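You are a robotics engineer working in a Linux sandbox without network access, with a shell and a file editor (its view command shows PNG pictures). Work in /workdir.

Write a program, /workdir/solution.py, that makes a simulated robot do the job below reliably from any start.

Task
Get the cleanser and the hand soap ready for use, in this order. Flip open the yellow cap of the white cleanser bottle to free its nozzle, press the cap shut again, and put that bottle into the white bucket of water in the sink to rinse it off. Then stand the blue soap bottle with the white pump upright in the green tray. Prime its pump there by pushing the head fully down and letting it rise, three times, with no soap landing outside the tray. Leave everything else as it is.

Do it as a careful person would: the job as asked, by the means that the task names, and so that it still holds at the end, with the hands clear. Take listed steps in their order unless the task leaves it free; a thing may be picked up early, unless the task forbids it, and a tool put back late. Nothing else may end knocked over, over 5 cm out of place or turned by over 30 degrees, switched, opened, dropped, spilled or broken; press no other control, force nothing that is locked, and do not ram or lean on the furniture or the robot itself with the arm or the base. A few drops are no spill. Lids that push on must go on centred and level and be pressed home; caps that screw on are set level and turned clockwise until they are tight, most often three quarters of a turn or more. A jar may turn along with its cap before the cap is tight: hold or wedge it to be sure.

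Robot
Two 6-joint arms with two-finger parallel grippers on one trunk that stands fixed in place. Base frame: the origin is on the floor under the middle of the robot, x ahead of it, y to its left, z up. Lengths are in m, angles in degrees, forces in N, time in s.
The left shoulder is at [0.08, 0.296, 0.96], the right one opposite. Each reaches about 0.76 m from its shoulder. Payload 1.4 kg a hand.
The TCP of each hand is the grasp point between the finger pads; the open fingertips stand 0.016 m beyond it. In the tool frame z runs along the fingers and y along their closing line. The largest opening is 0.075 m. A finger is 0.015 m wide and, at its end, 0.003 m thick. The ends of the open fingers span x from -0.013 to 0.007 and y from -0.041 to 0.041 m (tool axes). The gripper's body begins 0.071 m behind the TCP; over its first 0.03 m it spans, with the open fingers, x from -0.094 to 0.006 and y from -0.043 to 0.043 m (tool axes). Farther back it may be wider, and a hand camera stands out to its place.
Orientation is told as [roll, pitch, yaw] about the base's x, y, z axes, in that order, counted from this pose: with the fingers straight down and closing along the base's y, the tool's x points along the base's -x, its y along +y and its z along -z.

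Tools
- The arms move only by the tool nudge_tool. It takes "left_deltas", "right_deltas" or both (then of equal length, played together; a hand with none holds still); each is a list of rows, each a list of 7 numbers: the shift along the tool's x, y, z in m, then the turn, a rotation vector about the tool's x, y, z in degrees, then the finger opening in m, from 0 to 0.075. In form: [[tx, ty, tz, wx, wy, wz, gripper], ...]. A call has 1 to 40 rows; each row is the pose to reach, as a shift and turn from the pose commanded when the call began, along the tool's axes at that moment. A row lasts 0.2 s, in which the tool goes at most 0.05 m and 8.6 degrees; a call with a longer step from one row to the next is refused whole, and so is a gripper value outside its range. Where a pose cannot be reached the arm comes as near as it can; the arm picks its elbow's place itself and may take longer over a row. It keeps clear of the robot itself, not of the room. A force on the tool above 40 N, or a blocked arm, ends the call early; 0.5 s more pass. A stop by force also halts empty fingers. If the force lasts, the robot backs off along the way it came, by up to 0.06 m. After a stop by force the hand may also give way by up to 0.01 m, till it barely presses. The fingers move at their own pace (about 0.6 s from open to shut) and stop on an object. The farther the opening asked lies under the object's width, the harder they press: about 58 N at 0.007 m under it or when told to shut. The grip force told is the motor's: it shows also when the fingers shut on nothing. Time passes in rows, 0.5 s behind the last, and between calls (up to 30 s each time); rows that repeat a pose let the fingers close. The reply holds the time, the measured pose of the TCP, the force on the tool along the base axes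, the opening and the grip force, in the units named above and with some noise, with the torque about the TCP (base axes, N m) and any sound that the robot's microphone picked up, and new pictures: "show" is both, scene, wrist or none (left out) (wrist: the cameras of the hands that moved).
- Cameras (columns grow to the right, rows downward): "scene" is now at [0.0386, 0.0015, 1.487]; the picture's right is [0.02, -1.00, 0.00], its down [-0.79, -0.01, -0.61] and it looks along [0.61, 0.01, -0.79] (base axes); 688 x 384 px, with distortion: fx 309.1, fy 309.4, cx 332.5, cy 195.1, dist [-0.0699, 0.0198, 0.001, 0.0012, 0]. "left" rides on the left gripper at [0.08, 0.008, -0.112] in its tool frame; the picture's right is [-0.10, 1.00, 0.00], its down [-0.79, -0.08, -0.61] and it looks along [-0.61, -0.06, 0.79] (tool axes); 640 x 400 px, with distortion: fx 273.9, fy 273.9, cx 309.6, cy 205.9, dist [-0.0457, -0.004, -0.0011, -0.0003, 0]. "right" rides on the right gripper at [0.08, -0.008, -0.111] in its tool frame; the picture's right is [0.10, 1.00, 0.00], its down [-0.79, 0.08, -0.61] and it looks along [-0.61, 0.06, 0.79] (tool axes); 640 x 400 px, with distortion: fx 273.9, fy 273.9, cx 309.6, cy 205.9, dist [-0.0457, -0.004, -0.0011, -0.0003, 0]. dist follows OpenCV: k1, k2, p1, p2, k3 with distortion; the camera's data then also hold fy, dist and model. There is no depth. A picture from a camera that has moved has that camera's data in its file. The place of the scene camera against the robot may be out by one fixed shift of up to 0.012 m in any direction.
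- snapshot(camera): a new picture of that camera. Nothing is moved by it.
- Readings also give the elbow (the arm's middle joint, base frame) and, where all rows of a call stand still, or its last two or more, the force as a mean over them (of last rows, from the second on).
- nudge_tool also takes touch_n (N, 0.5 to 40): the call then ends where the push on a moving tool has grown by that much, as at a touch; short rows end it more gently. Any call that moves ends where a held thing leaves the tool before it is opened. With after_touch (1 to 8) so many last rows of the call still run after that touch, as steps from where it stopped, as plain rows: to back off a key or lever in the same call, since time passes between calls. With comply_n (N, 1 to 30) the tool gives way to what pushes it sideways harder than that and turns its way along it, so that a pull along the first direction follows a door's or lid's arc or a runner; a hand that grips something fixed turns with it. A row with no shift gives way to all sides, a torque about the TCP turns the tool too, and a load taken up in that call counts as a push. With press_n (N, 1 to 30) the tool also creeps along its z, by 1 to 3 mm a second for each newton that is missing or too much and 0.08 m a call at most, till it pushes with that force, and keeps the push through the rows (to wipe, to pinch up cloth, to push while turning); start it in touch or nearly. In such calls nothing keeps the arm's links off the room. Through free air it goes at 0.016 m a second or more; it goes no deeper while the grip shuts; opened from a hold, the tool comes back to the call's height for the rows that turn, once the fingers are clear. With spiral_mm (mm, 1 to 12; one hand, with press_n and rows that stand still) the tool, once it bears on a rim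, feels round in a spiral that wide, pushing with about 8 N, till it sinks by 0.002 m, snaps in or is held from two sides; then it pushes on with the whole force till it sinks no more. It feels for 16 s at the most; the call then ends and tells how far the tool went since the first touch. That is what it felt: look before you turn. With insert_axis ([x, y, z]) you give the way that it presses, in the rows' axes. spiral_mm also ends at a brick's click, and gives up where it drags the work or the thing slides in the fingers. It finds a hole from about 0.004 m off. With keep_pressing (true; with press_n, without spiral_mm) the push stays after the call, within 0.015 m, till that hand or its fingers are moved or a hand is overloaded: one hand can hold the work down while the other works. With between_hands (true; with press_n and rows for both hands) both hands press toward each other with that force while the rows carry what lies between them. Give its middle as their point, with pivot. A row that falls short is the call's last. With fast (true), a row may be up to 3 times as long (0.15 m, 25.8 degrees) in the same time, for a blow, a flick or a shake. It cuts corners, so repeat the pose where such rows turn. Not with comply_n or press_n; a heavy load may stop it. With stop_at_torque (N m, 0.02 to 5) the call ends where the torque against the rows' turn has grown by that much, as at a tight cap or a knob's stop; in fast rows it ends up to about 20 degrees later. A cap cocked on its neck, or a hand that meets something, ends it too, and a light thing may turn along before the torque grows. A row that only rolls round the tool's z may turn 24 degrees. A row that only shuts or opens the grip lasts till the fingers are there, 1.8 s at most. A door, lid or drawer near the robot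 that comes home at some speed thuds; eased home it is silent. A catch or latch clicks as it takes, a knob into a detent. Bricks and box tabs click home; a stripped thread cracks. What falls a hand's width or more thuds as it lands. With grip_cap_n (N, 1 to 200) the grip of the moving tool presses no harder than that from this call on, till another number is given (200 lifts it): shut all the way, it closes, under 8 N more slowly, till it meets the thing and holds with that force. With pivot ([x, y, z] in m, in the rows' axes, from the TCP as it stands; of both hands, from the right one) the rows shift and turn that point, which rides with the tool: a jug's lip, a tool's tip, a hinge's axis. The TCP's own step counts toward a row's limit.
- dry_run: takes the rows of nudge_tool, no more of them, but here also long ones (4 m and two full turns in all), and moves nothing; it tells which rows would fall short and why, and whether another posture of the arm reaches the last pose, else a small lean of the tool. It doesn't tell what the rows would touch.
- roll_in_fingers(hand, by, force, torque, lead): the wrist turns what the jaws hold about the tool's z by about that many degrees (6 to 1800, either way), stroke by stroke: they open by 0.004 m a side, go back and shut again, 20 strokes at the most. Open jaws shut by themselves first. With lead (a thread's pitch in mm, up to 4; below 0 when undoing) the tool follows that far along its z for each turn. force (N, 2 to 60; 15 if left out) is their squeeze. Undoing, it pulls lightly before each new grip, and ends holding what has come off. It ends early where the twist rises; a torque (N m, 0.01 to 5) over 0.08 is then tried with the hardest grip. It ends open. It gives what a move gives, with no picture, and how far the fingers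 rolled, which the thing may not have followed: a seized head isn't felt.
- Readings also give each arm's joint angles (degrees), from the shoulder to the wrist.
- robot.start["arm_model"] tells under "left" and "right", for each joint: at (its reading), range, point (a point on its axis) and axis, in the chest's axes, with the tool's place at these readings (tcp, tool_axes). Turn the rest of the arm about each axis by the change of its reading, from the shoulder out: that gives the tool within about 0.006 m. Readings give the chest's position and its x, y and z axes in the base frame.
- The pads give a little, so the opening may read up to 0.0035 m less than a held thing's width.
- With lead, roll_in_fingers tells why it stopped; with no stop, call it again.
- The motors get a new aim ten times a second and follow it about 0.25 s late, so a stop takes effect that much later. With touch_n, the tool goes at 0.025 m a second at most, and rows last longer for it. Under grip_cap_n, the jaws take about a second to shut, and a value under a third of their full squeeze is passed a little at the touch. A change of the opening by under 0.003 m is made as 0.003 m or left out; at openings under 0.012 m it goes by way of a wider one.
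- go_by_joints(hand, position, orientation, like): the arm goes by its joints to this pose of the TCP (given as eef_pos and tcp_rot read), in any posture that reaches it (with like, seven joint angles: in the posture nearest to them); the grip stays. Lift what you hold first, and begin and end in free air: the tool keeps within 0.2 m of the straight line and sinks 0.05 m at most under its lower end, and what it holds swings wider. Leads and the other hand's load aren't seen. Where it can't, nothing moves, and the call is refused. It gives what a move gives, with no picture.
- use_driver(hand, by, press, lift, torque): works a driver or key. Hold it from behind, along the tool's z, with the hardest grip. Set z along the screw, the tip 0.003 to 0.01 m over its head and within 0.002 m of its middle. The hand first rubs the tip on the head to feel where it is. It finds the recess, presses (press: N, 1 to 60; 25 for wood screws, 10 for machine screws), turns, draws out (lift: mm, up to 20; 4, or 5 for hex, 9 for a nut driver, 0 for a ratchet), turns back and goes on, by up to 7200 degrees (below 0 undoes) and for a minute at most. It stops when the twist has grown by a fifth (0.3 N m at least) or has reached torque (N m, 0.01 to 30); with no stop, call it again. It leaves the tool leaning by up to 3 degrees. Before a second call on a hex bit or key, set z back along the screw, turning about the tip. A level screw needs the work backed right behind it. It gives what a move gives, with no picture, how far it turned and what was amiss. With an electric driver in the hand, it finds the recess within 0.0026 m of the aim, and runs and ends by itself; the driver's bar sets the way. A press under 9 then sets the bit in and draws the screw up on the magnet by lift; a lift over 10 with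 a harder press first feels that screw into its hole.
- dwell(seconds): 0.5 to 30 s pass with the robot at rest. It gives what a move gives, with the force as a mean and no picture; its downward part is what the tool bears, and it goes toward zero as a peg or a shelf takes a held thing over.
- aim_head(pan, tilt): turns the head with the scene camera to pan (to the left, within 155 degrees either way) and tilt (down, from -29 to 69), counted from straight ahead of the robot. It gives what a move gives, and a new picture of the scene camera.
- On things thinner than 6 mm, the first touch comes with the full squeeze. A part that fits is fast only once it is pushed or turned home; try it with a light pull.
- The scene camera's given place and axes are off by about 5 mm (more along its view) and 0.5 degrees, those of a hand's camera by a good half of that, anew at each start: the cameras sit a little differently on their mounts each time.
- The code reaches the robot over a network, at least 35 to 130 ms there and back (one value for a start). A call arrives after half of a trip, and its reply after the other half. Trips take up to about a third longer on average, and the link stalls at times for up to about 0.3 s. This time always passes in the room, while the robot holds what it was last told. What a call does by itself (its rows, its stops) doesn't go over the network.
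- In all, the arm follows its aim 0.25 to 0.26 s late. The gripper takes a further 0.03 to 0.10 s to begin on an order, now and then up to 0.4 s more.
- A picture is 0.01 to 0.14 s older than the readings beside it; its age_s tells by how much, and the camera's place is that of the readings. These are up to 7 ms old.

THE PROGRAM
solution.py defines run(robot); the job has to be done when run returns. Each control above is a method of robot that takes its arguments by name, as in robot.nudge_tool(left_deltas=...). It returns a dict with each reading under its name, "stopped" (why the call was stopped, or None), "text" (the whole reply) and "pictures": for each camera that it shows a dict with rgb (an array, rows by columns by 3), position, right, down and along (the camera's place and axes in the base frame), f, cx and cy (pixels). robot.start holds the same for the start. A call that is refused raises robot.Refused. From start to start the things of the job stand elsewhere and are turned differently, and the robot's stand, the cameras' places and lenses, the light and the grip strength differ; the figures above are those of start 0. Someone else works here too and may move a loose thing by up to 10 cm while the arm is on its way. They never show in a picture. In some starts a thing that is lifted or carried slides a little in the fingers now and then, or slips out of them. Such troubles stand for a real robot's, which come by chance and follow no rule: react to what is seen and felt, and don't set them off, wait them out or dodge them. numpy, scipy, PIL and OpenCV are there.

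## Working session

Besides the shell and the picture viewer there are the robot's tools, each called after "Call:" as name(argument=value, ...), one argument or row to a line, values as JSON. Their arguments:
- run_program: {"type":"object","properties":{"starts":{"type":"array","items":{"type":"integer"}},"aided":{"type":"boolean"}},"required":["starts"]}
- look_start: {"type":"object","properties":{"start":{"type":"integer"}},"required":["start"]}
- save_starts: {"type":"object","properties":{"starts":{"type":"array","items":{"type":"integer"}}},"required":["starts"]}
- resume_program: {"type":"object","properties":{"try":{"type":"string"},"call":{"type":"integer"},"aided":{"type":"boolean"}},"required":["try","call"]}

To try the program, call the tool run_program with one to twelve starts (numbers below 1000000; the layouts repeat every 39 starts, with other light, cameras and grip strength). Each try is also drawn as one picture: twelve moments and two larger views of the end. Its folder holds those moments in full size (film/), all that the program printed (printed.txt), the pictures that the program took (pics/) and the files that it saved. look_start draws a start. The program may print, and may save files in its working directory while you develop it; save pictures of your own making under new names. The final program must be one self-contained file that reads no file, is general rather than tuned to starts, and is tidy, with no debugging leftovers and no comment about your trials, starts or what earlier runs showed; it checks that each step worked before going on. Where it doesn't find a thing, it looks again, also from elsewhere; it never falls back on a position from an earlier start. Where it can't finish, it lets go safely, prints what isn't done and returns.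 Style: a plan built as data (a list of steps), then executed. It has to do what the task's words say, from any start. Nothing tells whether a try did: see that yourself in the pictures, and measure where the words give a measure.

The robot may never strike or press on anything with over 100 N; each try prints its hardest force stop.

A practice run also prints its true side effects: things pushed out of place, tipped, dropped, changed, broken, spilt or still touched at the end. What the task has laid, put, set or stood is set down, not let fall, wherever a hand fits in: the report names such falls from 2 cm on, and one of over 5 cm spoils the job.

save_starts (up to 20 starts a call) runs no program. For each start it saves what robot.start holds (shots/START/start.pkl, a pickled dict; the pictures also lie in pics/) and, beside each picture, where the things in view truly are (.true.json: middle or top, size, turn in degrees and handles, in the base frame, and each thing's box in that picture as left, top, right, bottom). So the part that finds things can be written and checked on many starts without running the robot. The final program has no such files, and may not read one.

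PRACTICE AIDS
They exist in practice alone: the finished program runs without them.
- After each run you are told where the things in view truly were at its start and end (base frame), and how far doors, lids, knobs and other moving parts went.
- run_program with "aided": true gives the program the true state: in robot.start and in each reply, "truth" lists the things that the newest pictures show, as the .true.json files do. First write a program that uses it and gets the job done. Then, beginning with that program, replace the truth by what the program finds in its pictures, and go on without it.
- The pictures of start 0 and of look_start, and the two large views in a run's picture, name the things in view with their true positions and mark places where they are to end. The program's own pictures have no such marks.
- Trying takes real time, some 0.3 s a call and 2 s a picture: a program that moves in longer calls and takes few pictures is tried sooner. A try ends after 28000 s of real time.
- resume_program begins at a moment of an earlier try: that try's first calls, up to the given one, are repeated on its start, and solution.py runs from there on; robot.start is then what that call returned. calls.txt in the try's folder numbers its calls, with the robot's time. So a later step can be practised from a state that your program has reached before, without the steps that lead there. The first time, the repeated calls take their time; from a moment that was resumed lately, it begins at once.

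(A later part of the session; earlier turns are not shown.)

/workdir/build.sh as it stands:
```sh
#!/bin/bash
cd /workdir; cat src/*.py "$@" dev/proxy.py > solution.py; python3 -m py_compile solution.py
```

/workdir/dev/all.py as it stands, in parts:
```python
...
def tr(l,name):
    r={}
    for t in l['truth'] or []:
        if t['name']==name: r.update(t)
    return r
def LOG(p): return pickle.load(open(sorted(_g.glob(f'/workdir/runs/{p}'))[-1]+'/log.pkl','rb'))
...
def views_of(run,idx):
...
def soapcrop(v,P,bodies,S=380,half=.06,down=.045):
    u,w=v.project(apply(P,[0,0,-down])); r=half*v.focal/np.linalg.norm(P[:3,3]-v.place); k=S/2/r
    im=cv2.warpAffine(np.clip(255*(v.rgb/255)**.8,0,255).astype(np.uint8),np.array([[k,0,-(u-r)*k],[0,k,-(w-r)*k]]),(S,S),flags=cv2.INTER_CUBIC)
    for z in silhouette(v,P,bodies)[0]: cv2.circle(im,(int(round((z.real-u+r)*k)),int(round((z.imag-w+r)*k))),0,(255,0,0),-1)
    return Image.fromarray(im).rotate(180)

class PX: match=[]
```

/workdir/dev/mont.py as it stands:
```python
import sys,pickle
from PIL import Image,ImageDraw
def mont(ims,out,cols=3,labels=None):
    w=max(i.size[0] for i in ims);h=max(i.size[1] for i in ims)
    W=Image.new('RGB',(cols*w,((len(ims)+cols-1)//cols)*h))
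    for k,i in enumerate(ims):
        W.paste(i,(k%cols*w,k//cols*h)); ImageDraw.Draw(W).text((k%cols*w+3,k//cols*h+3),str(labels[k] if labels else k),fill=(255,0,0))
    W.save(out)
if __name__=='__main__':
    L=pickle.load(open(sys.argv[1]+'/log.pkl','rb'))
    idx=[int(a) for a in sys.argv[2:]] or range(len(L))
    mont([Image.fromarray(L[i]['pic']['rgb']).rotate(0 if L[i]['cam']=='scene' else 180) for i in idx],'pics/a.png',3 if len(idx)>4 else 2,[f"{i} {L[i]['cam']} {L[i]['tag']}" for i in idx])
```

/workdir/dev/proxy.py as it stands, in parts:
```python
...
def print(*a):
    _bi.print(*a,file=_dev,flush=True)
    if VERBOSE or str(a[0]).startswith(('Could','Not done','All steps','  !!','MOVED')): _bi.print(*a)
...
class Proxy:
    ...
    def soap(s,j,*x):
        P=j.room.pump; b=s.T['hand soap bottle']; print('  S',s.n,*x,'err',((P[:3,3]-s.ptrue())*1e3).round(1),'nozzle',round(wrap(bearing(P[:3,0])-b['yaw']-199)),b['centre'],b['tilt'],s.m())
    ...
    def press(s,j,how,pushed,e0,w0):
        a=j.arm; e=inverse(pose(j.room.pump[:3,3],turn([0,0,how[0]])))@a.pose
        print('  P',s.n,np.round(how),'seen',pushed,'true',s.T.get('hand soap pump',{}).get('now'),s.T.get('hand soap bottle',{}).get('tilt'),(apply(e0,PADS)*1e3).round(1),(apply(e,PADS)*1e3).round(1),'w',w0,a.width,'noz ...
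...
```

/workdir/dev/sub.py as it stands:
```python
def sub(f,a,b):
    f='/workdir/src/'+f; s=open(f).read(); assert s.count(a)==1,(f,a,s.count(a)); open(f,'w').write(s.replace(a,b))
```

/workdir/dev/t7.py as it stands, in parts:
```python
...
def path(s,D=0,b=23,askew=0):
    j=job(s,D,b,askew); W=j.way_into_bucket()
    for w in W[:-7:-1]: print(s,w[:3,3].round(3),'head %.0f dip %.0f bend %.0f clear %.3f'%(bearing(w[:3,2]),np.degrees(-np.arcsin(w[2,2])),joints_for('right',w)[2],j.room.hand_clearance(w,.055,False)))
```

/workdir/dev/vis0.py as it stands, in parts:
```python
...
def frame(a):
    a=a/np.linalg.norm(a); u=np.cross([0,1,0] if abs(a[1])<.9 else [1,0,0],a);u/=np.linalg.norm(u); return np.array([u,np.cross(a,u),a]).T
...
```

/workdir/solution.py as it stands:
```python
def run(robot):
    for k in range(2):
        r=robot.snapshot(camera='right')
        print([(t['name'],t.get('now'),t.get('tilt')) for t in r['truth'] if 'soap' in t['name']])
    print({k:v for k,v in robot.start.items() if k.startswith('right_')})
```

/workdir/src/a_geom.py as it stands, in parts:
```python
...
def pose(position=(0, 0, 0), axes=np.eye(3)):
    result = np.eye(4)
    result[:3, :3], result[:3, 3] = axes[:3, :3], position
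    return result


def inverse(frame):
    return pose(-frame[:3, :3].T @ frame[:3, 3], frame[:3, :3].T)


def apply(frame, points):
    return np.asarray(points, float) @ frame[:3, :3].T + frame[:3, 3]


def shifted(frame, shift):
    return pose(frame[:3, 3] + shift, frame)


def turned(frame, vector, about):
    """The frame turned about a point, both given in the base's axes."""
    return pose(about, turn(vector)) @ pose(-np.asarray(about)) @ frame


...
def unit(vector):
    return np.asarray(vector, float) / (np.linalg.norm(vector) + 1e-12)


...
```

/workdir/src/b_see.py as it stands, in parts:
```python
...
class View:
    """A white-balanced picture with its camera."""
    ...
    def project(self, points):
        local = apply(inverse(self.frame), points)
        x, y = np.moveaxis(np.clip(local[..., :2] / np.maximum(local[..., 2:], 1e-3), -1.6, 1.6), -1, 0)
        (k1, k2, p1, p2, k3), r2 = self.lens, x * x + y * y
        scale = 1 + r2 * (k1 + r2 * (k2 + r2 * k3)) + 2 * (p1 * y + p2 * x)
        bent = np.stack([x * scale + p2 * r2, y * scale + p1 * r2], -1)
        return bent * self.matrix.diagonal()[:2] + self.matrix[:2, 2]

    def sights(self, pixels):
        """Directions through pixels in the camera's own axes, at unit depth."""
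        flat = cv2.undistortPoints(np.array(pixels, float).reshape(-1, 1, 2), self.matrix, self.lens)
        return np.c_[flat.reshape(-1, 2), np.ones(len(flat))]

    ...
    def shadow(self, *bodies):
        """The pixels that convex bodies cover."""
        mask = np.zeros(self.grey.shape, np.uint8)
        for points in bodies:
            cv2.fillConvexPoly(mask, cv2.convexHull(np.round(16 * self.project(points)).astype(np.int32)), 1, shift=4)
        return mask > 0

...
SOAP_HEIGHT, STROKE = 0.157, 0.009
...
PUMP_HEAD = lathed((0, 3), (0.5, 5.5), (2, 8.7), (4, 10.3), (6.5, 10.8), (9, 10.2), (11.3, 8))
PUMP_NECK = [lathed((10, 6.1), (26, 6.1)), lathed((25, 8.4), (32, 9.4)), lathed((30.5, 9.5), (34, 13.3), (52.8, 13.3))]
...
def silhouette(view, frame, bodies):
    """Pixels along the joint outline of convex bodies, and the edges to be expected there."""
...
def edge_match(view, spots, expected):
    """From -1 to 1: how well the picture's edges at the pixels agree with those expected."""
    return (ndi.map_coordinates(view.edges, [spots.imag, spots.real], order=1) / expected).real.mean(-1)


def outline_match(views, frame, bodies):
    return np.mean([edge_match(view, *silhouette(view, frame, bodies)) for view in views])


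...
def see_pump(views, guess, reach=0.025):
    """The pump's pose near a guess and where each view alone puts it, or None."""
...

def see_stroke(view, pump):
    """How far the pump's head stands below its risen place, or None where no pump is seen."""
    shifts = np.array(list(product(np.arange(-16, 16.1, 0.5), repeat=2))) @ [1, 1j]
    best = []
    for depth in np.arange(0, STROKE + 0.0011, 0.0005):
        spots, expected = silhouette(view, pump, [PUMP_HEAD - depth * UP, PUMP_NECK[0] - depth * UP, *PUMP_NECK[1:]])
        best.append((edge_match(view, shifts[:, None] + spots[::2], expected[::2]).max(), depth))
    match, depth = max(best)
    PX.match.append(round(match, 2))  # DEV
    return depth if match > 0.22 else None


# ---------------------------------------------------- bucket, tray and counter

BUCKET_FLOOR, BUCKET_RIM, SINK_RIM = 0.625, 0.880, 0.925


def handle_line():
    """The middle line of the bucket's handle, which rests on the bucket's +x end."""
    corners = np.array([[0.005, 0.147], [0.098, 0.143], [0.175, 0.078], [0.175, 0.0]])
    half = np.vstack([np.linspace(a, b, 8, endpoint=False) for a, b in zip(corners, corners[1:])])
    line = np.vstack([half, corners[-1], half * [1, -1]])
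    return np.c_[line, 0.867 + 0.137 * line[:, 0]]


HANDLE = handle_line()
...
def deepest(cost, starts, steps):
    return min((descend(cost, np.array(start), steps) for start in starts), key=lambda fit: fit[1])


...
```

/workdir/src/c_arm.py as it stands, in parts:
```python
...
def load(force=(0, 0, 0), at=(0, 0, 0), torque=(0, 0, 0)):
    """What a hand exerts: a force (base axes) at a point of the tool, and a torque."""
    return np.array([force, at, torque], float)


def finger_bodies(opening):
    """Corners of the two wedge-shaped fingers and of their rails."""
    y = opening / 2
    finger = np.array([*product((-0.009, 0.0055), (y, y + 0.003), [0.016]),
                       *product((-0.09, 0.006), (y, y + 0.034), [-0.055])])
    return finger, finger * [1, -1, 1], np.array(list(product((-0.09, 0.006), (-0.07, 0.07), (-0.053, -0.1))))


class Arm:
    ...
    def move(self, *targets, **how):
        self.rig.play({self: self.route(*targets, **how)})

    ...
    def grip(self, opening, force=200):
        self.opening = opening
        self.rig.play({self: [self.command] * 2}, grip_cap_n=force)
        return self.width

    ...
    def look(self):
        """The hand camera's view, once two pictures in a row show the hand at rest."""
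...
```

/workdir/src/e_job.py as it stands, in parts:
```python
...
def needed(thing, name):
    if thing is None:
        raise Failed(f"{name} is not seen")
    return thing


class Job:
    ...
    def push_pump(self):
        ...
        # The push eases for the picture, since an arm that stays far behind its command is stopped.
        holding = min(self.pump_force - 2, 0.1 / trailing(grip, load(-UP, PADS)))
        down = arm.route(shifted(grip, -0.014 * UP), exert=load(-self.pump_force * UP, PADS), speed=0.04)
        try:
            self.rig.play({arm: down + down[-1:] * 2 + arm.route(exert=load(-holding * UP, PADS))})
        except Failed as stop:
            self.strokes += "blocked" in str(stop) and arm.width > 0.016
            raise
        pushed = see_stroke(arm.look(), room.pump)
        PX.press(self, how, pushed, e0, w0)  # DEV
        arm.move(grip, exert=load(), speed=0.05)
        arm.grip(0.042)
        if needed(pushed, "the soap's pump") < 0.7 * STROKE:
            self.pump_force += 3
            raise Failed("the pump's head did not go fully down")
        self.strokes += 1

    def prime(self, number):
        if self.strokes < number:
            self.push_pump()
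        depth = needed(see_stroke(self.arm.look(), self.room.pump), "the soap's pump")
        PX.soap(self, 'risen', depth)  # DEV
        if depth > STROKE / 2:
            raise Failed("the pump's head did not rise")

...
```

```bash
cd /workdir && cat > dev/t14.py <<'EOF'
import sys,json; sys.path.insert(0,'/workdir/dev')
from all import *
d='/workdir/runs/037_start146/pics/'
told=pickle.load(open('/workdir/runs/036_start98/cal.pkl','rb'))[2]
def V(n,w):
    p=json.load(open(d+f'{n}_right.json')); p['rgb']=np.array(Image.open(d+f'{n}_right.png').convert('RGB'))
    v=View(p); T=v.frame@inverse(told); v.hidden=v.shadow(*(apply(T,b) for b in finger_bodies(w))); v.tool=T; return v
ims=[]
for a,b in ((160,170),(176,182)):
    va,vb=V(a,.042),V(b,.0206)
    P0=pose(apply(va.tool,PADS)+0.0065*UP)
    for e in (-.01,-.005,0,.005,.01):
        P=shifted(P0,e*unit(P0[:3,3]-va.place)); P=see_pump([va],P,.008)[0]
        PX.match.clear(); print(a,e,see_stroke(va,P),see_stroke(vb,P),PX.match)
        if e==0: ims.append(soapcrop(vb,P,[PUMP_HEAD-.009*UP,*PUMP_NECK],half=.04,down=.025))
mont(ims,'/workdir/pics/a.png',2,['a','b'])
EOF
python3 dev/t14.py
```

```text
160 -0.01 0.001 0.009000000000000001 [np.float64(0.62), np.float64(0.53)]
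160 -0.005 0.0 0.008 [np.float64(0.61), np.float64(0.41)]
160 0 0.0 0.006 [np.float64(0.42), np.float64(0.33)]
160 0.005 0.005 0.005 [np.float64(0.37), np.float64(0.31)]
160 0.01 0.003 0.01 [np.float64(0.4), np.float64(0.31)]
176 -0.01 0.0 0.0075 [np.float64(0.55), np.float64(0.37)]
176 -0.005 0.0 0.0055 [np.float64(0.36), np.float64(0.32)]
176 0 0.002 0.0035 [np.float64(0.33), np.float64(0.29)]
176 0.005 0.006 0.01 [np.float64(0.39), np.float64(0.36)]
176 0.01 0.0005 0.01 [np.float64(0.41), np.float64(0.39)]
```

View /workdir/pics/a.png

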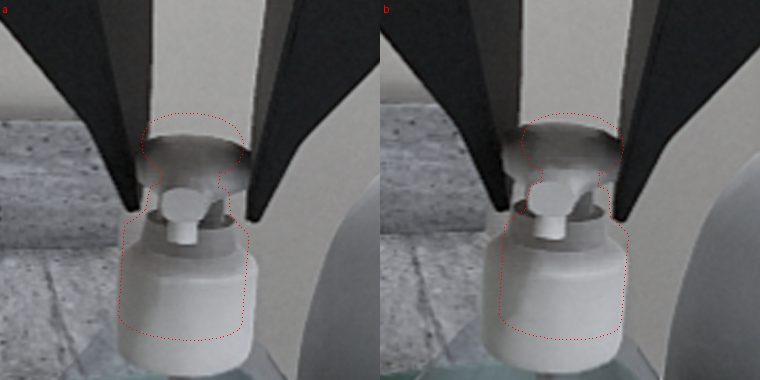

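```bash
cd /workdir/dev && python3 - <<'EOF'
from sub import sub
s=open('/workdir/src/b_see.py').read()
old=s[s.index('def see_stroke'):s.index('# ---------------------------------------------------- bucket')]
sub('b_see.py',old,'''def see_stroke(view, pump):
    """The pump's pose in a close view and how far its head stands below its risen place; or None."""
    def bodies(depth):
        return [PUMP_HEAD - depth * UP, PUMP_NECK[0] - depth * UP, *PUMP_NECK[1:]]

    def posed(column, row, farther, lean):
        ray = unit(view.frame[:3, :3] @ view.sights(view.project(middle) + [column, row])[0])
        shift = view.place + ray * (np.linalg.norm(middle - view.place) + farther) - middle
        return shifted(turned(pump, lean * ray, middle), shift)

    def cost(depth, *where):
        return -outline_match([view], posed(*where), bodies(depth))

    middle, guesses = apply(pump, [0, 0, -0.03]), []
    shifts = np.array(list(product(np.arange(-30, 31, 1.5), repeat=2)))
    for depth, farther in product(np.linspace(0, STROKE, 7), np.arange(-0.02, 0.013, 0.004)):
        spots, expected = silhouette(view, posed(0, 0, farther, 0), bodies(depth))
        matches = edge_match(view, (shifts @ [1, 1j])[:, None] + spots[::3], expected[::3])
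        guesses.append((-matches.max(), depth, *shifts[matches.argmax()], farther, 0))
    (depth, *where, _), value = deepest(cost, [guess[1:] for guess in sorted(guesses)[:4]], [0.001, 1, 1, 0.002, 2])
    PX.match.append(round(-value, 2))  # DEV
    return (posed(*where, 0), depth) if value < -0.25 else None


''')
EOF
cd .. && cat > dev/t15.py <<'EOF'
import sys,json; sys.path.insert(0,'/workdir/dev')
from all import *
rng=np.random.default_rng(0); R=[]
for d in sorted(_g.glob('/workdir/runs/'+sys.argv[1])):
    run=d.split('/')[-1]
    try: L=LOG(run)
    except Exception: continue
    idx=[i for i,l in enumerate(L) if l['cam']=='right' and tr(l,'hand soap bottle').get('centre',[0,0,0])[2]>.97 and (0.015<l['state']['right_grip_width']<.024 or .038<l['state']['right_grip_width']<.046) and L[i-1]['n']==l['n']-1 and (i+1==len(L) or L[i+1]['n']!=l['n']+1)]
    V,D=views_of(run,idx); out=[]
    for v in V:
        t=tr(v.l,'hand soap pump'); top=np.array(t['handles'][0])+D+t['now']*UP
        P=pose(top+rng.normal(size=3)*[.005,.002,.002]); t0=time.time(); PX.match.clear()
        r=see_stroke(v,P)
        if r is None: out.append('None %s'%PX.match); continue
        e=(r[0][:3,3]-top)@unit(top-v.place)
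        R.append((t['now'],r[1],e,PX.match[-1],time.time()-t0)); out.append('%.0f:%.1f(%.1f,%.2f)'%(t['now']*1e3,r[1]*1e3,e*1e3,PX.match[-1]))
    print(run,*out,flush=True)
R=np.array(R)
for m in (R[:,0]>.005,R[:,0]<.005): print(R[m].mean(0)*1e3,R[m].std(0)*1e3,R[m].min(0)*1e3,R[m].max(0)*1e3)
EOF
python3 dev/t15.py '03[0-6]_*'; sed -i 's/print(a,e,see_stroke(va,P),see_stroke(vb,P),PX.match)/print(a,e,see_stroke(va,P)[1].round(4),see_stroke(vb,P)[1].round(4),PX.match)/' dev/t14.py; python3 dev/t14.py
```

```text
160 -0.01 0.0005 0.0092 [np.float64(0.65), np.float64(0.52)]
160 -0.005 0.0006 0.0092 [np.float64(0.65), np.float64(0.53)]
160 0 0.0005 0.0092 [np.float64(0.65), np.float64(0.52)]
160 0.005 0.0005 0.0092 [np.float64(0.65), np.float64(0.52)]
160 0.01 0.0005 0.0092 [np.float64(0.65), np.float64(0.52)]
176 -0.01 0.0007 0.0095 [np.float64(0.63), np.float64(0.51)]
176 -0.005 0.0007 0.0095 [np.float64(0.63), np.float64(0.51)]
176 0 0.001 0.0095 [np.float64(0.63), np.float64(0.51)]
176 0.005 0.0007 0.0095 [np.float64(0.63), np.float64(0.51)]
176 0.01 0.0004 0.0094 [np.float64(0.62), np.float64(0.51)]Traceback (most recent call last):
  File "/workdir/dev/t15.py", line 4, in <module>
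    for d in sorted(_g.glob('/workdir/runs/'+sys.argv[1])):
                    ^^
NameError: name '_g' is not defined
```

```bash
cd /workdir && sed -i 's/^import sys,json;/import sys,json,glob as _g;/' dev/t15.py && python3 dev/t15.py '03[0-6]_*'
```

```text
030_start11 -0:0.5(-1.6,0.64) 9:8.3(4.1,0.60) -0:-0.4(2.6,0.70) 9:8.5(3.2,0.59) -0:-0.1(1.9,0.67) 9:8.8(3.3,0.58) -0:-1.0(5.5,0.70)
030_start12 -0:1.0(-2.3,0.64) 9:8.9(2.1,0.60) -0:-0.0(2.5,0.71) 9:8.3(2.8,0.59) -0:-0.3(3.0,0.69) 9:8.9(1.6,0.60) -0:-0.1(1.1,0.67)
030_start14 -0:1.2(-1.9,0.60) 9:8.8(0.4,0.58) -0:-0.7(2.3,0.68) 9:8.5(2.0,0.59) -0:-0.3(2.2,0.61) 9:8.5(2.5,0.58) -0:0.7(-0.9,0.62)
030_start15 -0:-0.1(2.3,0.61) 9:9.3(3.1,0.45) -0:-0.1(4.7,0.57) 9:9.8(1.2,0.44) -0:-0.0(5.0,0.54) 9:9.9(1.2,0.43) -0:0.0(4.4,0.59)
030_start16 -0:0.8(-0.5,0.70) 9:8.8(2.0,0.56) -0:0.2(3.6,0.73) 9:8.5(2.7,0.59) -0:0.1(2.9,0.73) 9:8.5(2.5,0.58) -0:0.1(3.5,0.74)
030_start17 -0:-0.6(1.8,0.65) 9:9.4(1.4,0.49) -0:0.4(4.5,0.59) 9:10.0(0.9,0.48) -0:-0.3(4.9,0.58) 9:9.4(3.4,0.44) -0:0.5(3.4,0.58)
030_start2 -0:1.4(2.9,0.70) 9:9.3(3.8,0.59) -0:0.1(5.6,0.71) 9:9.3(4.2,0.60) -0:0.9(4.4,0.69) 9:9.0(4.8,0.56) -0:0.1(6.3,0.71)
030_start9 -0:-0.6(6.5,0.64) 9:9.4(2.6,0.50) -0:0.5(0.9,0.62) 9:9.3(3.2,0.52) -0:0.4(3.6,0.62) 9:9.8(1.5,0.49) -0:0.8(0.7,0.62)
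031_start21 -0:1.8(-3.0,0.60) 9:10.7(1.3,0.48) -0:0.6(3.4,0.58) 9:9.8(3.0,0.46) -0:-0.0(5.2,0.58) 9:9.6(0.5,0.48) -0:1.2(1.2,0.55)
031_start22 -0:0.5(-3.1,0.67) 9:9.3(1.9,0.44) -0:-0.5(4.4,0.58) 9:11.0(-1.2,0.47) -0:0.1(3.9,0.58) 9:9.5(2.3,0.44) -0:-0.6(5.1,0.56)
031_start23 -0:-0.0(-0.5,0.61) 9:8.2(3.5,0.58) -0:-0.5(1.4,0.68) 9:8.7(-0.6,0.58) -0:-0.0(1.2,0.69) 9:8.8(1.6,0.56) -0:-0.3(0.8,0.67)
031_start25 -0:1.4(-1.0,0.66) 9:9.3(1.3,0.59) -0:0.2(2.2,0.71) 9:9.3(2.5,0.59) -0:-0.1(2.6,0.70) 9:9.2(0.9,0.57) -0:0.3(1.3,0.68)
031_start26 -0:-0.2(-0.3,0.62) 9:8.3(5.3,0.52) -0:-0.4(3.6,0.67) 9:8.9(4.1,0.50) -0:0.2(1.7,0.68) 9:8.6(4.2,0.49) -0:0.5(1.0,0.68)
031_start27 -0:0.9(-2.8,0.63) 9:9.0(2.7,0.45) -0:0.5(1.3,0.60) 9:9.4(1.6,0.46) -0:0.1(1.6,0.60) 9:8.4(2.6,0.47) -0:0.1(2.1,0.59)
031_start28 -0:1.0(-1.0,0.65) 9:9.0(1.4,0.55) -0:0.6(0.6,0.67) 9:9.0(-6.3,0.43) -0:0.5(0.4,0.69) 9:9.2(0.6,0.54) -0:0.6(0.6,0.68)
032_start30 -0:0.8(1.6,0.61) 9:8.8(2.8,0.57) -0:-0.6(4.7,0.68) 9:8.8(3.0,0.56) -0:-0.8(5.1,0.65) 9:8.9(3.5,0.56) -0:0.6(1.3,0.64)
032_start31 -0:0.5(7.2,0.62) 9:10.1(4.8,0.57) -0:0.1(8.4,0.65) 9:10.1(5.7,0.58) -0:-0.3(9.0,0.67) 9:9.1(6.6,0.58) -0:0.1(7.3,0.65)
032_start32 -0:2.5(-1.2,0.66) 9:7.9(3.3,0.50) -0:0.4(-0.3,0.71) 9:10.4(-3.2,0.48) -0:0.5(0.8,0.71) 9:9.9(-3.9,0.49) -0:-0.1(1.2,0.70)
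032_start33 -0:0.3(-0.4,0.64) 9:8.7(2.4,0.58) -0:-0.4(2.2,0.75) 9:8.8(2.2,0.60) -0:-0.3(2.0,0.74) 9:8.4(2.2,0.59) -0:-0.6(3.6,0.74)
032_start35 -0:0.1(0.1,0.67) 9:10.1(1.1,0.52) -0:0.5(4.5,0.63) 9:9.8(2.7,0.51) -0:-0.0(4.7,0.66) 9:9.5(2.8,0.48) -0:0.1(4.7,0.66)
032_start37 -0:0.5(-1.4,0.62) 9:10.1(2.3,0.37) -0:0.9(3.0,0.47) 9:9.4(2.4,0.43) -0:0.9(2.7,0.48) 9:9.2(4.0,0.42) -0:0.8(2.2,0.52)
032_start40 -0:1.1(-1.9,0.60) 9:8.4(2.7,0.53) -0:-0.5(2.4,0.64) 9:8.9(1.7,0.52) -0:-0.3(2.0,0.61) 9:8.6(1.5,0.51) -0:-0.7(2.6,0.62)
032_start98 -0:-0.3(-1.9,0.63) 9:8.8(0.7,0.55) -0:-0.5(2.8,0.67) 9:9.3(-0.3,0.54) -0:1.4(-1.8,0.62) 9:9.0(0.3,0.52) -0:-0.1(1.2,0.62)Traceback (most recent call last):
  File "/workdir/dev/t15.py", line 9, in <module>
    V,D=views_of(run,idx); out=[]
        ~~~~~~~~^^^^^^^^^
  File "/workdir/dev/all.py", line 33, in views_of
    L=pickle.load(open(d+'/log.pkl','rb')); off,mount,told,D,sh=pickle.load(open(d+'/cal.pkl','rb'))
                                                                            ~~~~^^^^^^^^^^^^^^^^^^^
FileNotFoundError: [Errno 2] No such file or directory: '/workdir/runs/033_start98/cal.pkl'
```

```bash
cd /workdir/dev && python3 - <<'EOF'
from sub import sub
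sub('e_job.py','''        pushed = see_stroke(arm.look(), room.pump)
        PX.press(self, how, pushed, e0, w0)  # DEV
        arm.move(grip, exert=load(), speed=0.05)
        arm.grip(0.042)
        if needed(pushed, "the soap's pump") < 0.7 * STROKE:
''','''        pushed = arm.look()
        PX.press(self, how, None, e0, w0)  # DEV
        arm.move(grip, exert=load(), speed=0.05)
        arm.grip(0.042)
        _, depth = needed(see_stroke(pushed, room.pump), "the soap's pump")
        print('  pushed %.4f' % depth, PX.m())  # DEV
        if depth < 0.75 * STROKE:
''')
sub('e_job.py','''        depth = needed(see_stroke(self.arm.look(), self.room.pump), "the soap's pump")
        PX.soap(self, 'risen', depth)  # DEV
''','''        self.room.pump, depth = needed(see_stroke(self.arm.look(), self.room.pump), "the soap's pump")
        PX.soap(self, 'risen', round(depth, 4))  # DEV
''')
EOF
cd .. && ./build.sh; cat dev/show.sh
```

```text
#!/bin/bash
# usage: show.sh RUN pattern [starts...]
r=$1; pat=$2; shift 2
for d in $( [ $# -gt 0 ] && for s in "$@"; do echo /workdir/runs/${r}_start$s; done || ls -d /workdir/runs/${r}_* ); do echo "== $(basename $d)"; grep -E "$pat" $d/dev.txt | grep -v "^Not done" | tr -s ' ' | cut -c1-175; done
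```

Call:
run_program(
  starts=[146,118,127,128,135,136,149,154],
  aided=true,
)

```text
start 146: the program ran to its end; ended at 231 s after 179 calls; force stops 0; side effects: none; picture: runs/039_start146/film.png
truly, at the start (base frame, m): cream cleanser flip lid middle [0.54, -0.263, 1.038], turned to -0.0 degrees (shut 0.0, open 150.0); cream cleanser middle [0.54, -0.263, 0.931], turned 173.0 degrees; bucket middle [0.653, 0.029, 0.751], turned -84.0 degrees; hand soap bottle middle [0.657, -0.272, 0.894], turned -87.0 degrees; hand soap pump middle [0.656, -0.269, 0.976], slid to -0.0 (shut 0.0, open 0.009); peg tray middle [0.588, -0.417, 0.934], turned 4.0 degrees; bucket handle middle [0.667, -0.106, 0.886], turned to -0.0 degrees (shut 0.0, open 164.0); tall plastic cup middle [0.665, -0.182, 0.695], turned -90.0 degrees
truly, at the end (base frame, m): cream cleanser flip lid middle [0.694, 0.041, 0.836], turned to -0.0 degrees (shut 0.0, open 150.0); cream cleanser middle [0.694, 0.041, 0.729], turned -137.0 degrees; bucket middle [0.653, 0.029, 0.751], turned -84.0 degrees; hand soap bottle middle [0.573, -0.416, 0.984], turned -36.0 degrees; peg tray top [0.588, -0.417, 0.918], turned 4.0 degrees; hand soap pump middle [0.57, -0.415, 1.066], slid to -0.0 (shut 0.0, open 0.009); soil level dial middle [0.581, -0.604, 1.024], turned to 76.0 degrees (shut 0.0, open 114.0); peg tray middle [0.588, -0.417, 0.934], turned 4.0 degrees; wash temperature dial middle [0.581, -0.712, 1.024], turned to 76.0 degrees (shut 0.0, open 114.0); washer lid middle [0.267, -0.861, 0.911], turned to -0.0 degrees (shut 0.0, open 103.0)
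truly, parts that move: cream cleanser flip lid turns from 0 (shut) to 150 (open) degrees: -0 at the start, -0 to 145 on the way, -0 at the end; hand soap pump slides from 0 (shut) to 9 (open) mm: -0 at the start, -0 to 9 on the way, -0 at the end; bucket handle turns from 0 (shut) to 164 (open) degrees: -0 at the start, -0 to -0 on the way, -0 at the end; outlet test button slides from 0 (shut) to 2 (open) mm: -0 at the start, -0 to -0 on the way, -0 at the end; soil level dial turns from 0 (shut) to 114 (open) degrees: 76 at the start, 76 to 76 on the way, 76 at the end; wash temperature dial turns from 0 (shut) to 114 (open) degrees: 76 at the start, 76 to 76 on the way, 76 at the end; washer lid turns from 0 (shut) to 103 (open) degrees: -0 at the start, -0 to -0 on the way, -0 at the end; swivel spout turns from -35 (shut) to 60 (open) degrees: 35.5 at the start, 35.5 to 35.5 on the way, 35.5 at the end
All steps are done.

start 118: the program ran to its end; ended at 297 s after 210 calls; force stops 0; side effects: cream cleanser was let fall 2 cm into its place; picture: runs/039_start118/film.png
truly, at the start (base frame, m): cream cleanser flip lid middle [0.613, -0.207, 1.038], turned to -0.0 degrees (shut 0.0, open 150.0); cream cleanser middle [0.613, -0.207, 0.931], turned 10.0 degrees; bucket middle [0.753, 0.079, 0.751], turned -84.0 degrees; hand soap bottle middle [0.78, -0.218, 0.894], turned 119.0 degrees; hand soap pump middle [0.782, -0.22, 0.976], slid to -0.0 (shut 0.0, open 0.009); peg tray middle [0.571, -0.371, 0.934], turned -179.0 degrees; measuring cup middle [0.827, 0.412, 0.957], turned -63.0 degrees
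truly, at the end (base frame, m): cream cleanser flip lid middle [0.75, -0.008, 0.836], turned to -0.0 degrees (shut 0.0, open 150.0); cream cleanser middle [0.75, -0.008, 0.729], turned 38.0 degrees; bucket middle [0.753, 0.079, 0.751], turned -84.0 degrees; hand soap bottle middle [0.514, -0.376, 0.984], turned 136.0 degrees; peg tray top [0.571, -0.371, 0.918], turned -179.0 degrees; hand soap pump middle [0.517, -0.378, 1.066], slid to -0.0 (shut 0.0, open 0.009); peg tray middle [0.571, -0.371, 0.934], turned -179.0 degrees; washer lid middle [0.367, -0.811, 0.911], turned to -0.0 degrees (shut 0.0, open 103.0); soil level dial middle [0.681, -0.554, 1.024], turned to 76.0 degrees (shut 0.0, open 114.0); wash temperature dial middle [0.681, -0.662, 1.024], turned to 76.0 degrees (shut 0.0, open 114.0)
truly, parts that move: cream cleanser flip lid turns from 0 (shut) to 150 (open) degrees: -0 at the start, -0 to 144 on the way, -0 at the end; hand soap pump slides from 0 (shut) to 9 (open) mm: -0 at the start, -0 to 9 on the way, -0 at the end; outlet reset button slides from 0 (shut) to 2 (open) mm: -0 at the start, -0 to -0 on the way, -0 at the end; soil level dial turns from 0 (shut) to 114 (open) degrees: 76 at the start, 76 to 76 on the way, 76 at the end; swivel spout turns from -35 (shut) to 60 (open) degrees: 35.5 at the start, 35.5 to 35.5 on the way, 35.5 at the end; washer lid turns from 0 (shut) to 103 (open) degrees: -0 at the start, -0 to -0 on the way, -0 at the end; wash temperature dial turns from 0 (shut) to 114 (open) degrees: 76 at the start, 76 to 76 on the way, 76 at the end; bucket handle turns from 0 (shut) to 164 (open) degrees: -0 at the start, -0 to -0 on the way, -0 at the end
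Could not stand the soap in the tray: the soap is not where it was
Could not stand the soap in the tray: the soap is not where it was
All steps are done.

start 127: the program ran to its end; ended at 294 s after 221 calls; force stops 0; side effects: none; picture: runs/039_start127/film.png
truly, at the start (base frame, m): cream cleanser flip lid middle [0.647, -0.259, 1.038], turned to -0.0 degrees (shut 0.0, open 150.0); cream cleanser middle [0.647, -0.259, 0.931], turned -139.0 degrees; bucket middle [0.703, 0.029, 0.751], turned -84.0 degrees; hand soap bottle middle [0.756, -0.249, 0.894], turned 172.0 degrees; hand soap pump middle [0.759, -0.248, 0.976], slid to -0.0 (shut 0.0, open 0.009); peg tray middle [0.505, -0.404, 0.934], turned 171.0 degrees
truly, at the end (base frame, m): cream cleanser flip lid middle [0.685, -0.063, 0.836], turned to -0.0 degrees (shut 0.0, open 150.0); cream cleanser middle [0.685, -0.063, 0.729], turned -150.0 degrees; bucket middle [0.702, 0.029, 0.751], turned -84.0 degrees; hand soap bottle middle [0.475, -0.4, 0.984], turned 140.0 degrees; hand soap pump middle [0.478, -0.401, 1.066], slid to -0.0 (shut 0.0, open 0.009); peg tray middle [0.505, -0.404, 0.934], turned 171.0 degrees; soil level dial middle [0.631, -0.604, 1.024], turned to 76.0 degrees (shut 0.0, open 114.0); washer lid middle [0.317, -0.861, 0.911], turned to -0.0 degrees (shut 0.0, open 103.0); wash temperature dial middle [0.631, -0.712, 1.024], turned to 76.0 degrees (shut 0.0, open 114.0)
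truly, parts that move: cream cleanser flip lid turns from 0 (shut) to 150 (open) degrees: -0 at the start, -0 to 143.6 on the way, -0 at the end; hand soap pump slides from 0 (shut) to 9 (open) mm: -0 at the start, -0 to 9 on the way, -0 at the end; soil level dial turns from 0 (shut) to 114 (open) degrees: 76 at the start, 76 to 76 on the way, 76 at the end; bucket handle turns from 0 (shut) to 164 (open) degrees: -0 at the start, -0 to -0 on the way, -0 at the end; wash temperature dial turns from 0 (shut) to 114 (open) degrees: 76 at the start, 76 to 76 on the way, 76 at the end; washer lid turns from 0 (shut) to 103 (open) degrees: -0 at the start, -0 to -0 on the way, -0 at the end; swivel spout turns from -35 (shut) to 60 (open) degrees: 35.5 at the start, 35.5 to 35.5 on the way, 35.5 at the end; cold tap handle turns from 0 (shut) to 80 (open) degrees: 0 at the start, 0 to 0 on the way, 0 at the end
  !! 132 stopped in row 6 (right hand): the held thing left the tool; the commanded pose is now the measured one
Could not stand the soap in the tray: stopped in row 6 (right hand): the held thing left the tool; the commanded pose is now the measured one
MOVED 136 183.8 hand soap bottle [0.743, -0.247, 0.895] 173.0 [0.724, -0.249, 0.896] 172.0
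MOVED 137 184.6 hand soap bottle [0.724, -0.249, 0.896] 172.0 [0.736, -0.249, 0.895] 173.0
All steps are done.

start 128: the program ran to its end; ended at 237 s after 178 calls; force stops 0; side effects: none; picture: runs/039_start128/film.png
truly, at the start (base frame, m): cream cleanser flip lid middle [0.651, -0.22, 1.038], turned to -0.0 degrees (shut 0.0, open 150.0); cream cleanser middle [0.651, -0.22, 0.931], turned -12.0 degrees; bucket middle [0.703, 0.079, 0.751], turned -84.0 degrees; hand soap bottle middle [0.809, -0.2, 0.894], turned 101.0 degrees; hand soap pump middle [0.81, -0.203, 0.976], slid to -0.0 (shut 0.0, open 0.009); peg tray middle [0.55, -0.365, 0.934], turned 0.0 degrees; soil level dial middle [0.631, -0.554, 1.024], turned to 76.0 degrees (shut 0.0, open 114.0)
truly, at the end (base frame, m): cream cleanser flip lid middle [0.675, -0.02, 0.836], turned to -0.0 degrees (shut 0.0, open 150.0); cream cleanser middle [0.674, -0.02, 0.729], turned 44.0 degrees; bucket middle [0.702, 0.079, 0.751], turned -84.0 degrees; hand soap bottle middle [0.509, -0.364, 0.984], turned 131.0 degrees; hand soap pump middle [0.512, -0.366, 1.066], slid to -0.0 (shut 0.0, open 0.009); peg tray middle [0.55, -0.365, 0.934], turned 0.0 degrees; soil level dial middle [0.631, -0.554, 1.024], turned to 76.0 degrees (shut 0.0, open 114.0); washer lid middle [0.317, -0.811, 0.911], turned to -0.0 degrees (shut 0.0, open 103.0); wash temperature dial middle [0.631, -0.662, 1.024], turned to 76.0 degrees (shut 0.0, open 114.0)
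truly, parts that move: cream cleanser flip lid turns from 0 (shut) to 150 (open) degrees: -0 at the start, -0 to 142.5 on the way, -0 at the end; hand soap pump slides from 0 (shut) to 9 (open) mm: -0 at the start, -0 to 9 on the way, -0 at the end; soil level dial turns from 0 (shut) to 114 (open) degrees: 76 at the start, 76 to 76 on the way, 76 at the end; wash temperature dial turns from 0 (shut) to 114 (open) degrees: 76 at the start, 76 to 76 on the way, 76 at the end; bucket handle turns from 0 (shut) to 164 (open) degrees: -0 at the start, -0 to -0 on the way, -0 at the end; washer lid turns from 0 (shut) to 103 (open) degrees: -0 at the start, -0 to -0 on the way, -0 at the end; swivel spout turns from -35 (shut) to 60 (open) degrees: 35.5 at the start, 35.5 to 35.5 on the way, 35.5 at the end; castile soap pump slides from 0 (shut) to 9 (open) mm: -0 at the start, -0 to -0 on the way, -0 at the end
All steps are done.

start 135: the program ran to its end; ended at 234 s after 178 calls; force stops 0; side effects: none; picture: runs/039_start135/film.png
truly, at the start (base frame, m): cream cleanser flip lid middle [0.653, -0.248, 1.038], turned to -0.0 degrees (shut 0.0, open 150.0); cream cleanser middle [0.653, -0.248, 0.931], turned -1.0 degrees; bucket middle [0.703, 0.029, 0.751], turned -84.0 degrees; hand soap bottle middle [0.748, -0.251, 0.894], turned 99.0 degrees; hand soap pump middle [0.749, -0.254, 0.976], slid to -0.0 (shut 0.0, open 0.009); peg tray middle [0.494, -0.431, 0.934], turned -177.0 degrees; bucket handle middle [0.717, -0.106, 0.886], turned to -0.0 degrees (shut 0.0, open 164.0)
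truly, at the end (base frame, m): cream cleanser flip lid middle [0.671, 0.058, 0.836], turned to -0.0 degrees (shut 0.0, open 150.0); cream cleanser middle [0.671, 0.059, 0.729], turned 8.0 degrees; bucket middle [0.703, 0.029, 0.751], turned -84.0 degrees; hand soap bottle middle [0.471, -0.423, 0.984], turned 130.0 degrees; hand soap pump middle [0.474, -0.425, 1.066], slid to -0.0 (shut 0.0, open 0.009); peg tray middle [0.495, -0.431, 0.934], turned -177.0 degrees; soil level dial middle [0.631, -0.604, 1.024], turned to 76.0 degrees (shut 0.0, open 114.0); wash temperature dial middle [0.631, -0.712, 1.024], turned to 76.0 degrees (shut 0.0, open 114.0); washer lid middle [0.317, -0.861, 0.911], turned to -0.0 degrees (shut 0.0, open 103.0)
truly, parts that move: cream cleanser flip lid turns from 0 (shut) to 150 (open) degrees: -0 at the start, -0 to 140.2 on the way, -0 at the end; hand soap pump slides from 0 (shut) to 9 (open) mm: -0 at the start, -0 to 9 on the way, -0 at the end; bucket handle turns from 0 (shut) to 164 (open) degrees: -0 at the start, -0 to -0 on the way, -0 at the end; outlet test button slides from 0 (shut) to 2 (open) mm: -0 at the start, -0 to -0 on the way, -0 at the end; outlet reset button slides from 0 (shut) to 2 (open) mm: -0 at the start, -0 to -0 on the way, -0 at the end; soil level dial turns from 0 (shut) to 114 (open) degrees: 76 at the start, 76 to 76 on the way, 76 at the end; wash temperature dial turns from 0 (shut) to 114 (open) degrees: 76 at the start, 76 to 76 on the way, 76 at the end; washer lid turns from 0 (shut) to 103 (open) degrees: -0 at the start, -0 to -0 on the way, -0 at the end
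All steps are done.

start 136: the program ran to its end; ended at 248 s after 180 calls; force stops 0; side effects: none; picture: runs/039_start136/film.png
truly, at the start (base frame, m): cream cleanser flip lid middle [0.596, -0.248, 1.038], turned to -0.0 degrees (shut 0.0, open 150.0); cream cleanser middle [0.596, -0.248, 0.931], turned -8.0 degrees; bucket middle [0.703, 0.029, 0.751], turned -84.0 degrees; hand soap bottle middle [0.75, -0.26, 0.894], turned 6.0 degrees; hand soap pump middle [0.747, -0.261, 0.976], slid to -0.0 (shut 0.0, open 0.009); peg tray middle [0.55, -0.415, 0.934], turned 0.0 degrees
truly, at the end (base frame, m): cream cleanser flip lid middle [0.68, 0.06, 0.836], turned to -0.0 degrees (shut 0.0, open 150.0); cream cleanser middle [0.68, 0.061, 0.729], turned 18.0 degrees; bucket middle [0.703, 0.029, 0.751], turned -84.0 degrees; hand soap bottle middle [0.541, -0.41, 0.984], turned -25.0 degrees; peg tray top [0.55, -0.415, 0.918], turned 0.0 degrees; hand soap pump middle [0.538, -0.409, 1.066], slid to -0.0 (shut 0.0, open 0.009); peg tray middle [0.55, -0.415, 0.934], turned 0.0 degrees; soil level dial middle [0.631, -0.604, 1.024], turned to 76.0 degrees (shut 0.0, open 114.0); wash temperature dial middle [0.631, -0.712, 1.024], turned to 76.0 degrees (shut 0.0, open 114.0); washer lid middle [0.317, -0.861, 0.911], turned to -0.0 degrees (shut 0.0, open 103.0)
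truly, parts that move: cream cleanser flip lid turns from 0 (shut) to 150 (open) degrees: -0 at the start, -0 to 140.2 on the way, -0 at the end; hand soap pump slides from 0 (shut) to 9 (open) mm: -0 at the start, -0 to 9 on the way, -0 at the end; soil level dial turns from 0 (shut) to 114 (open) degrees: 76 at the start, 76 to 76 on the way, 76 at the end; bucket handle turns from 0 (shut) to 164 (open) degrees: -0 at the start, -0 to -0 on the way, -0 at the end; wash temperature dial turns from 0 (shut) to 114 (open) degrees: 76 at the start, 76 to 76 on the way, 76 at the end; washer lid turns from 0 (shut) to 103 (open) degrees: -0 at the start, -0 to -0 on the way, -0 at the end; swivel spout turns from -35 (shut) to 60 (open) degrees: 35.5 at the start, 35.5 to 35.5 on the way, 35.5 at the end; cold tap handle turns from 0 (shut) to 80 (open) degrees: 0 at the start, 0 to 0 on the way, 0 at the end
All steps are done.

start 149: the program ran to its end; ended at 240 s after 171 calls; force stops 0; side effects: none; picture: runs/039_start149/film.png
truly, at the start (base frame, m): cream cleanser flip lid middle [0.53, -0.204, 1.038], turned to -0.0 degrees (shut 0.0, open 150.0); cream cleanser middle [0.53, -0.204, 0.931], turned 167.0 degrees; bucket middle [0.653, 0.079, 0.751], turned -84.0 degrees; hand soap bottle middle [0.74, -0.208, 0.894], turned -179.0 degrees; hand soap pump middle [0.743, -0.207, 0.976], slid to -0.0 (shut 0.0, open 0.009); peg tray middle [0.508, -0.352, 0.934], turned 171.0 degrees; bucket handle middle [0.667, -0.056, 0.886], turned to -0.0 degrees (shut 0.0, open 164.0); tall plastic cup middle [0.665, -0.132, 0.695], turned -90.0 degrees; soil level dial middle [0.581, -0.554, 1.024], turned to 76.0 degrees (shut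 0.0, open 114.0)
truly, at the end (base frame, m): cream cleanser flip lid middle [0.663, 0.106, 0.836], turned to -0.0 degrees (shut 0.0, open 150.0); cream cleanser middle [0.663, 0.106, 0.729], turned -129.0 degrees; bucket middle [0.653, 0.079, 0.751], turned -84.0 degrees; hand soap bottle middle [0.482, -0.36, 0.984], turned 156.0 degrees; peg tray top [0.508, -0.352, 0.918], turned 171.0 degrees; hand soap pump middle [0.485, -0.36, 1.066], slid to -0.0 (shut 0.0, open 0.009); peg tray middle [0.508, -0.352, 0.934], turned 171.0 degrees; soil level dial middle [0.581, -0.554, 1.024], turned to 76.0 degrees (shut 0.0, open 114.0); wash temperature dial middle [0.581, -0.662, 1.024], turned to 76.0 degrees (shut 0.0, open 114.0); washer lid middle [0.267, -0.811, 0.911], turned to -0.0 degrees (shut 0.0, open 103.0)
truly, parts that move: cream cleanser flip lid turns from 0 (shut) to 150 (open) degrees: -0 at the start, -0 to 148.1 on the way, -0 at the end; hand soap pump slides from 0 (shut) to 9 (open) mm: -0 at the start, -0 to 9 on the way, -0 at the end; bucket handle turns from 0 (shut) to 164 (open) degrees: -0 at the start, -0 to -0 on the way, -0 at the end; soil level dial turns from 0 (shut) to 114 (open) degrees: 76 at the start, 76 to 76 on the way, 76 at the end; outlet test button slides from 0 (shut) to 2 (open) mm: -0 at the start, -0 to -0 on the way, -0 at the end; swivel spout turns from -35 (shut) to 60 (open) degrees: 35.5 at the start, 35.5 to 35.5 on the way, 35.5 at the end; wash temperature dial turns from 0 (shut) to 114 (open) degrees: 76 at the start, 76 to 76 on the way, 76 at the end; washer lid turns from 0 (shut) to 103 (open) degrees: -0 at the start, -0 to -0 on the way, -0 at the end
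All steps are done.

start 154: the program ran to its end; ended at 236 s after 177 calls; force stops 0; side effects: none; picture: runs/039_start154/film.png
truly, at the start (base frame, m): cream cleanser flip lid middle [0.546, -0.207, 1.038], turned to -0.0 degrees (shut 0.0, open 150.0); cream cleanser middle [0.546, -0.207, 0.931], turned 5.0 degrees; bucket middle [0.653, 0.079, 0.751], turned -84.0 degrees; hand soap bottle middle [0.72, -0.208, 0.894], turned 14.0 degrees; peg tray top [0.587, -0.383, 0.918], turned 0.0 degrees; hand soap pump middle [0.717, -0.21, 0.976], slid to -0.0 (shut 0.0, open 0.009); peg tray middle [0.587, -0.383, 0.934], turned 0.0 degrees; bucket handle middle [0.667, -0.056, 0.886], turned to -0.0 degrees (shut 0.0, open 164.0); tall plastic cup middle [0.665, -0.132, 0.695], turned -90.0 degrees; soil level dial middle [0.581, -0.554, 1.024], turned to 76.0 degrees (shut 0.0, open 114.0)
truly, at the end (base frame, m): cream cleanser flip lid middle [0.605, 0.03, 0.836], turned to -0.0 degrees (shut 0.0, open 150.0); cream cleanser middle [0.605, 0.031, 0.729], turned 10.0 degrees; bucket middle [0.653, 0.079, 0.751], turned -84.0 degrees; hand soap bottle middle [0.564, -0.384, 0.984], turned -20.0 degrees; peg tray top [0.587, -0.383, 0.918], turned 0.0 degrees; hand soap pump middle [0.561, -0.384, 1.066], slid to -0.0 (shut 0.0, open 0.009); soil level dial middle [0.581, -0.554, 1.024], turned to 76.0 degrees (shut 0.0, open 114.0); peg tray middle [0.587, -0.383, 0.934], turned 0.0 degrees; wash temperature dial middle [0.581, -0.662, 1.024], turned to 76.0 degrees (shut 0.0, open 114.0); washer lid middle [0.267, -0.811, 0.911], turned to -0.0 degrees (shut 0.0, open 103.0)
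truly, parts that move: cream cleanser flip lid turns from 0 (shut) to 150 (open) degrees: -0 at the start, -0 to 142.4 on the way, -0 at the end; hand soap pump slides from 0 (shut) to 9 (open) mm: -0 at the start, -0 to 9 on the way, -0 at the end; bucket handle turns from 0 (shut) to 164 (open) degrees: -0 at the start, -0 to -0 on the way, -0 at the end; soil level dial turns from 0 (shut) to 114 (open) degrees: 76 at the start, 76 to 76 on the way, 76 at the end; outlet test button slides from 0 (shut) to 2 (open) mm: -0 at the start, -0 to -0 on the way, -0 at the end; outlet reset button slides from 0 (shut) to 2 (open) mm: -0 at the start, -0 to -0 on the way, -0 at the end; swivel spout turns from -35 (shut) to 60 (open) degrees: 35.5 at the start, 35.5 to 35.5 on the way, 35.5 at the end; wash temperature dial turns from 0 (shut) to 114 (open) degrees: 76 at the start, 76 to 76 on the way, 76 at the end
All steps are done.
```

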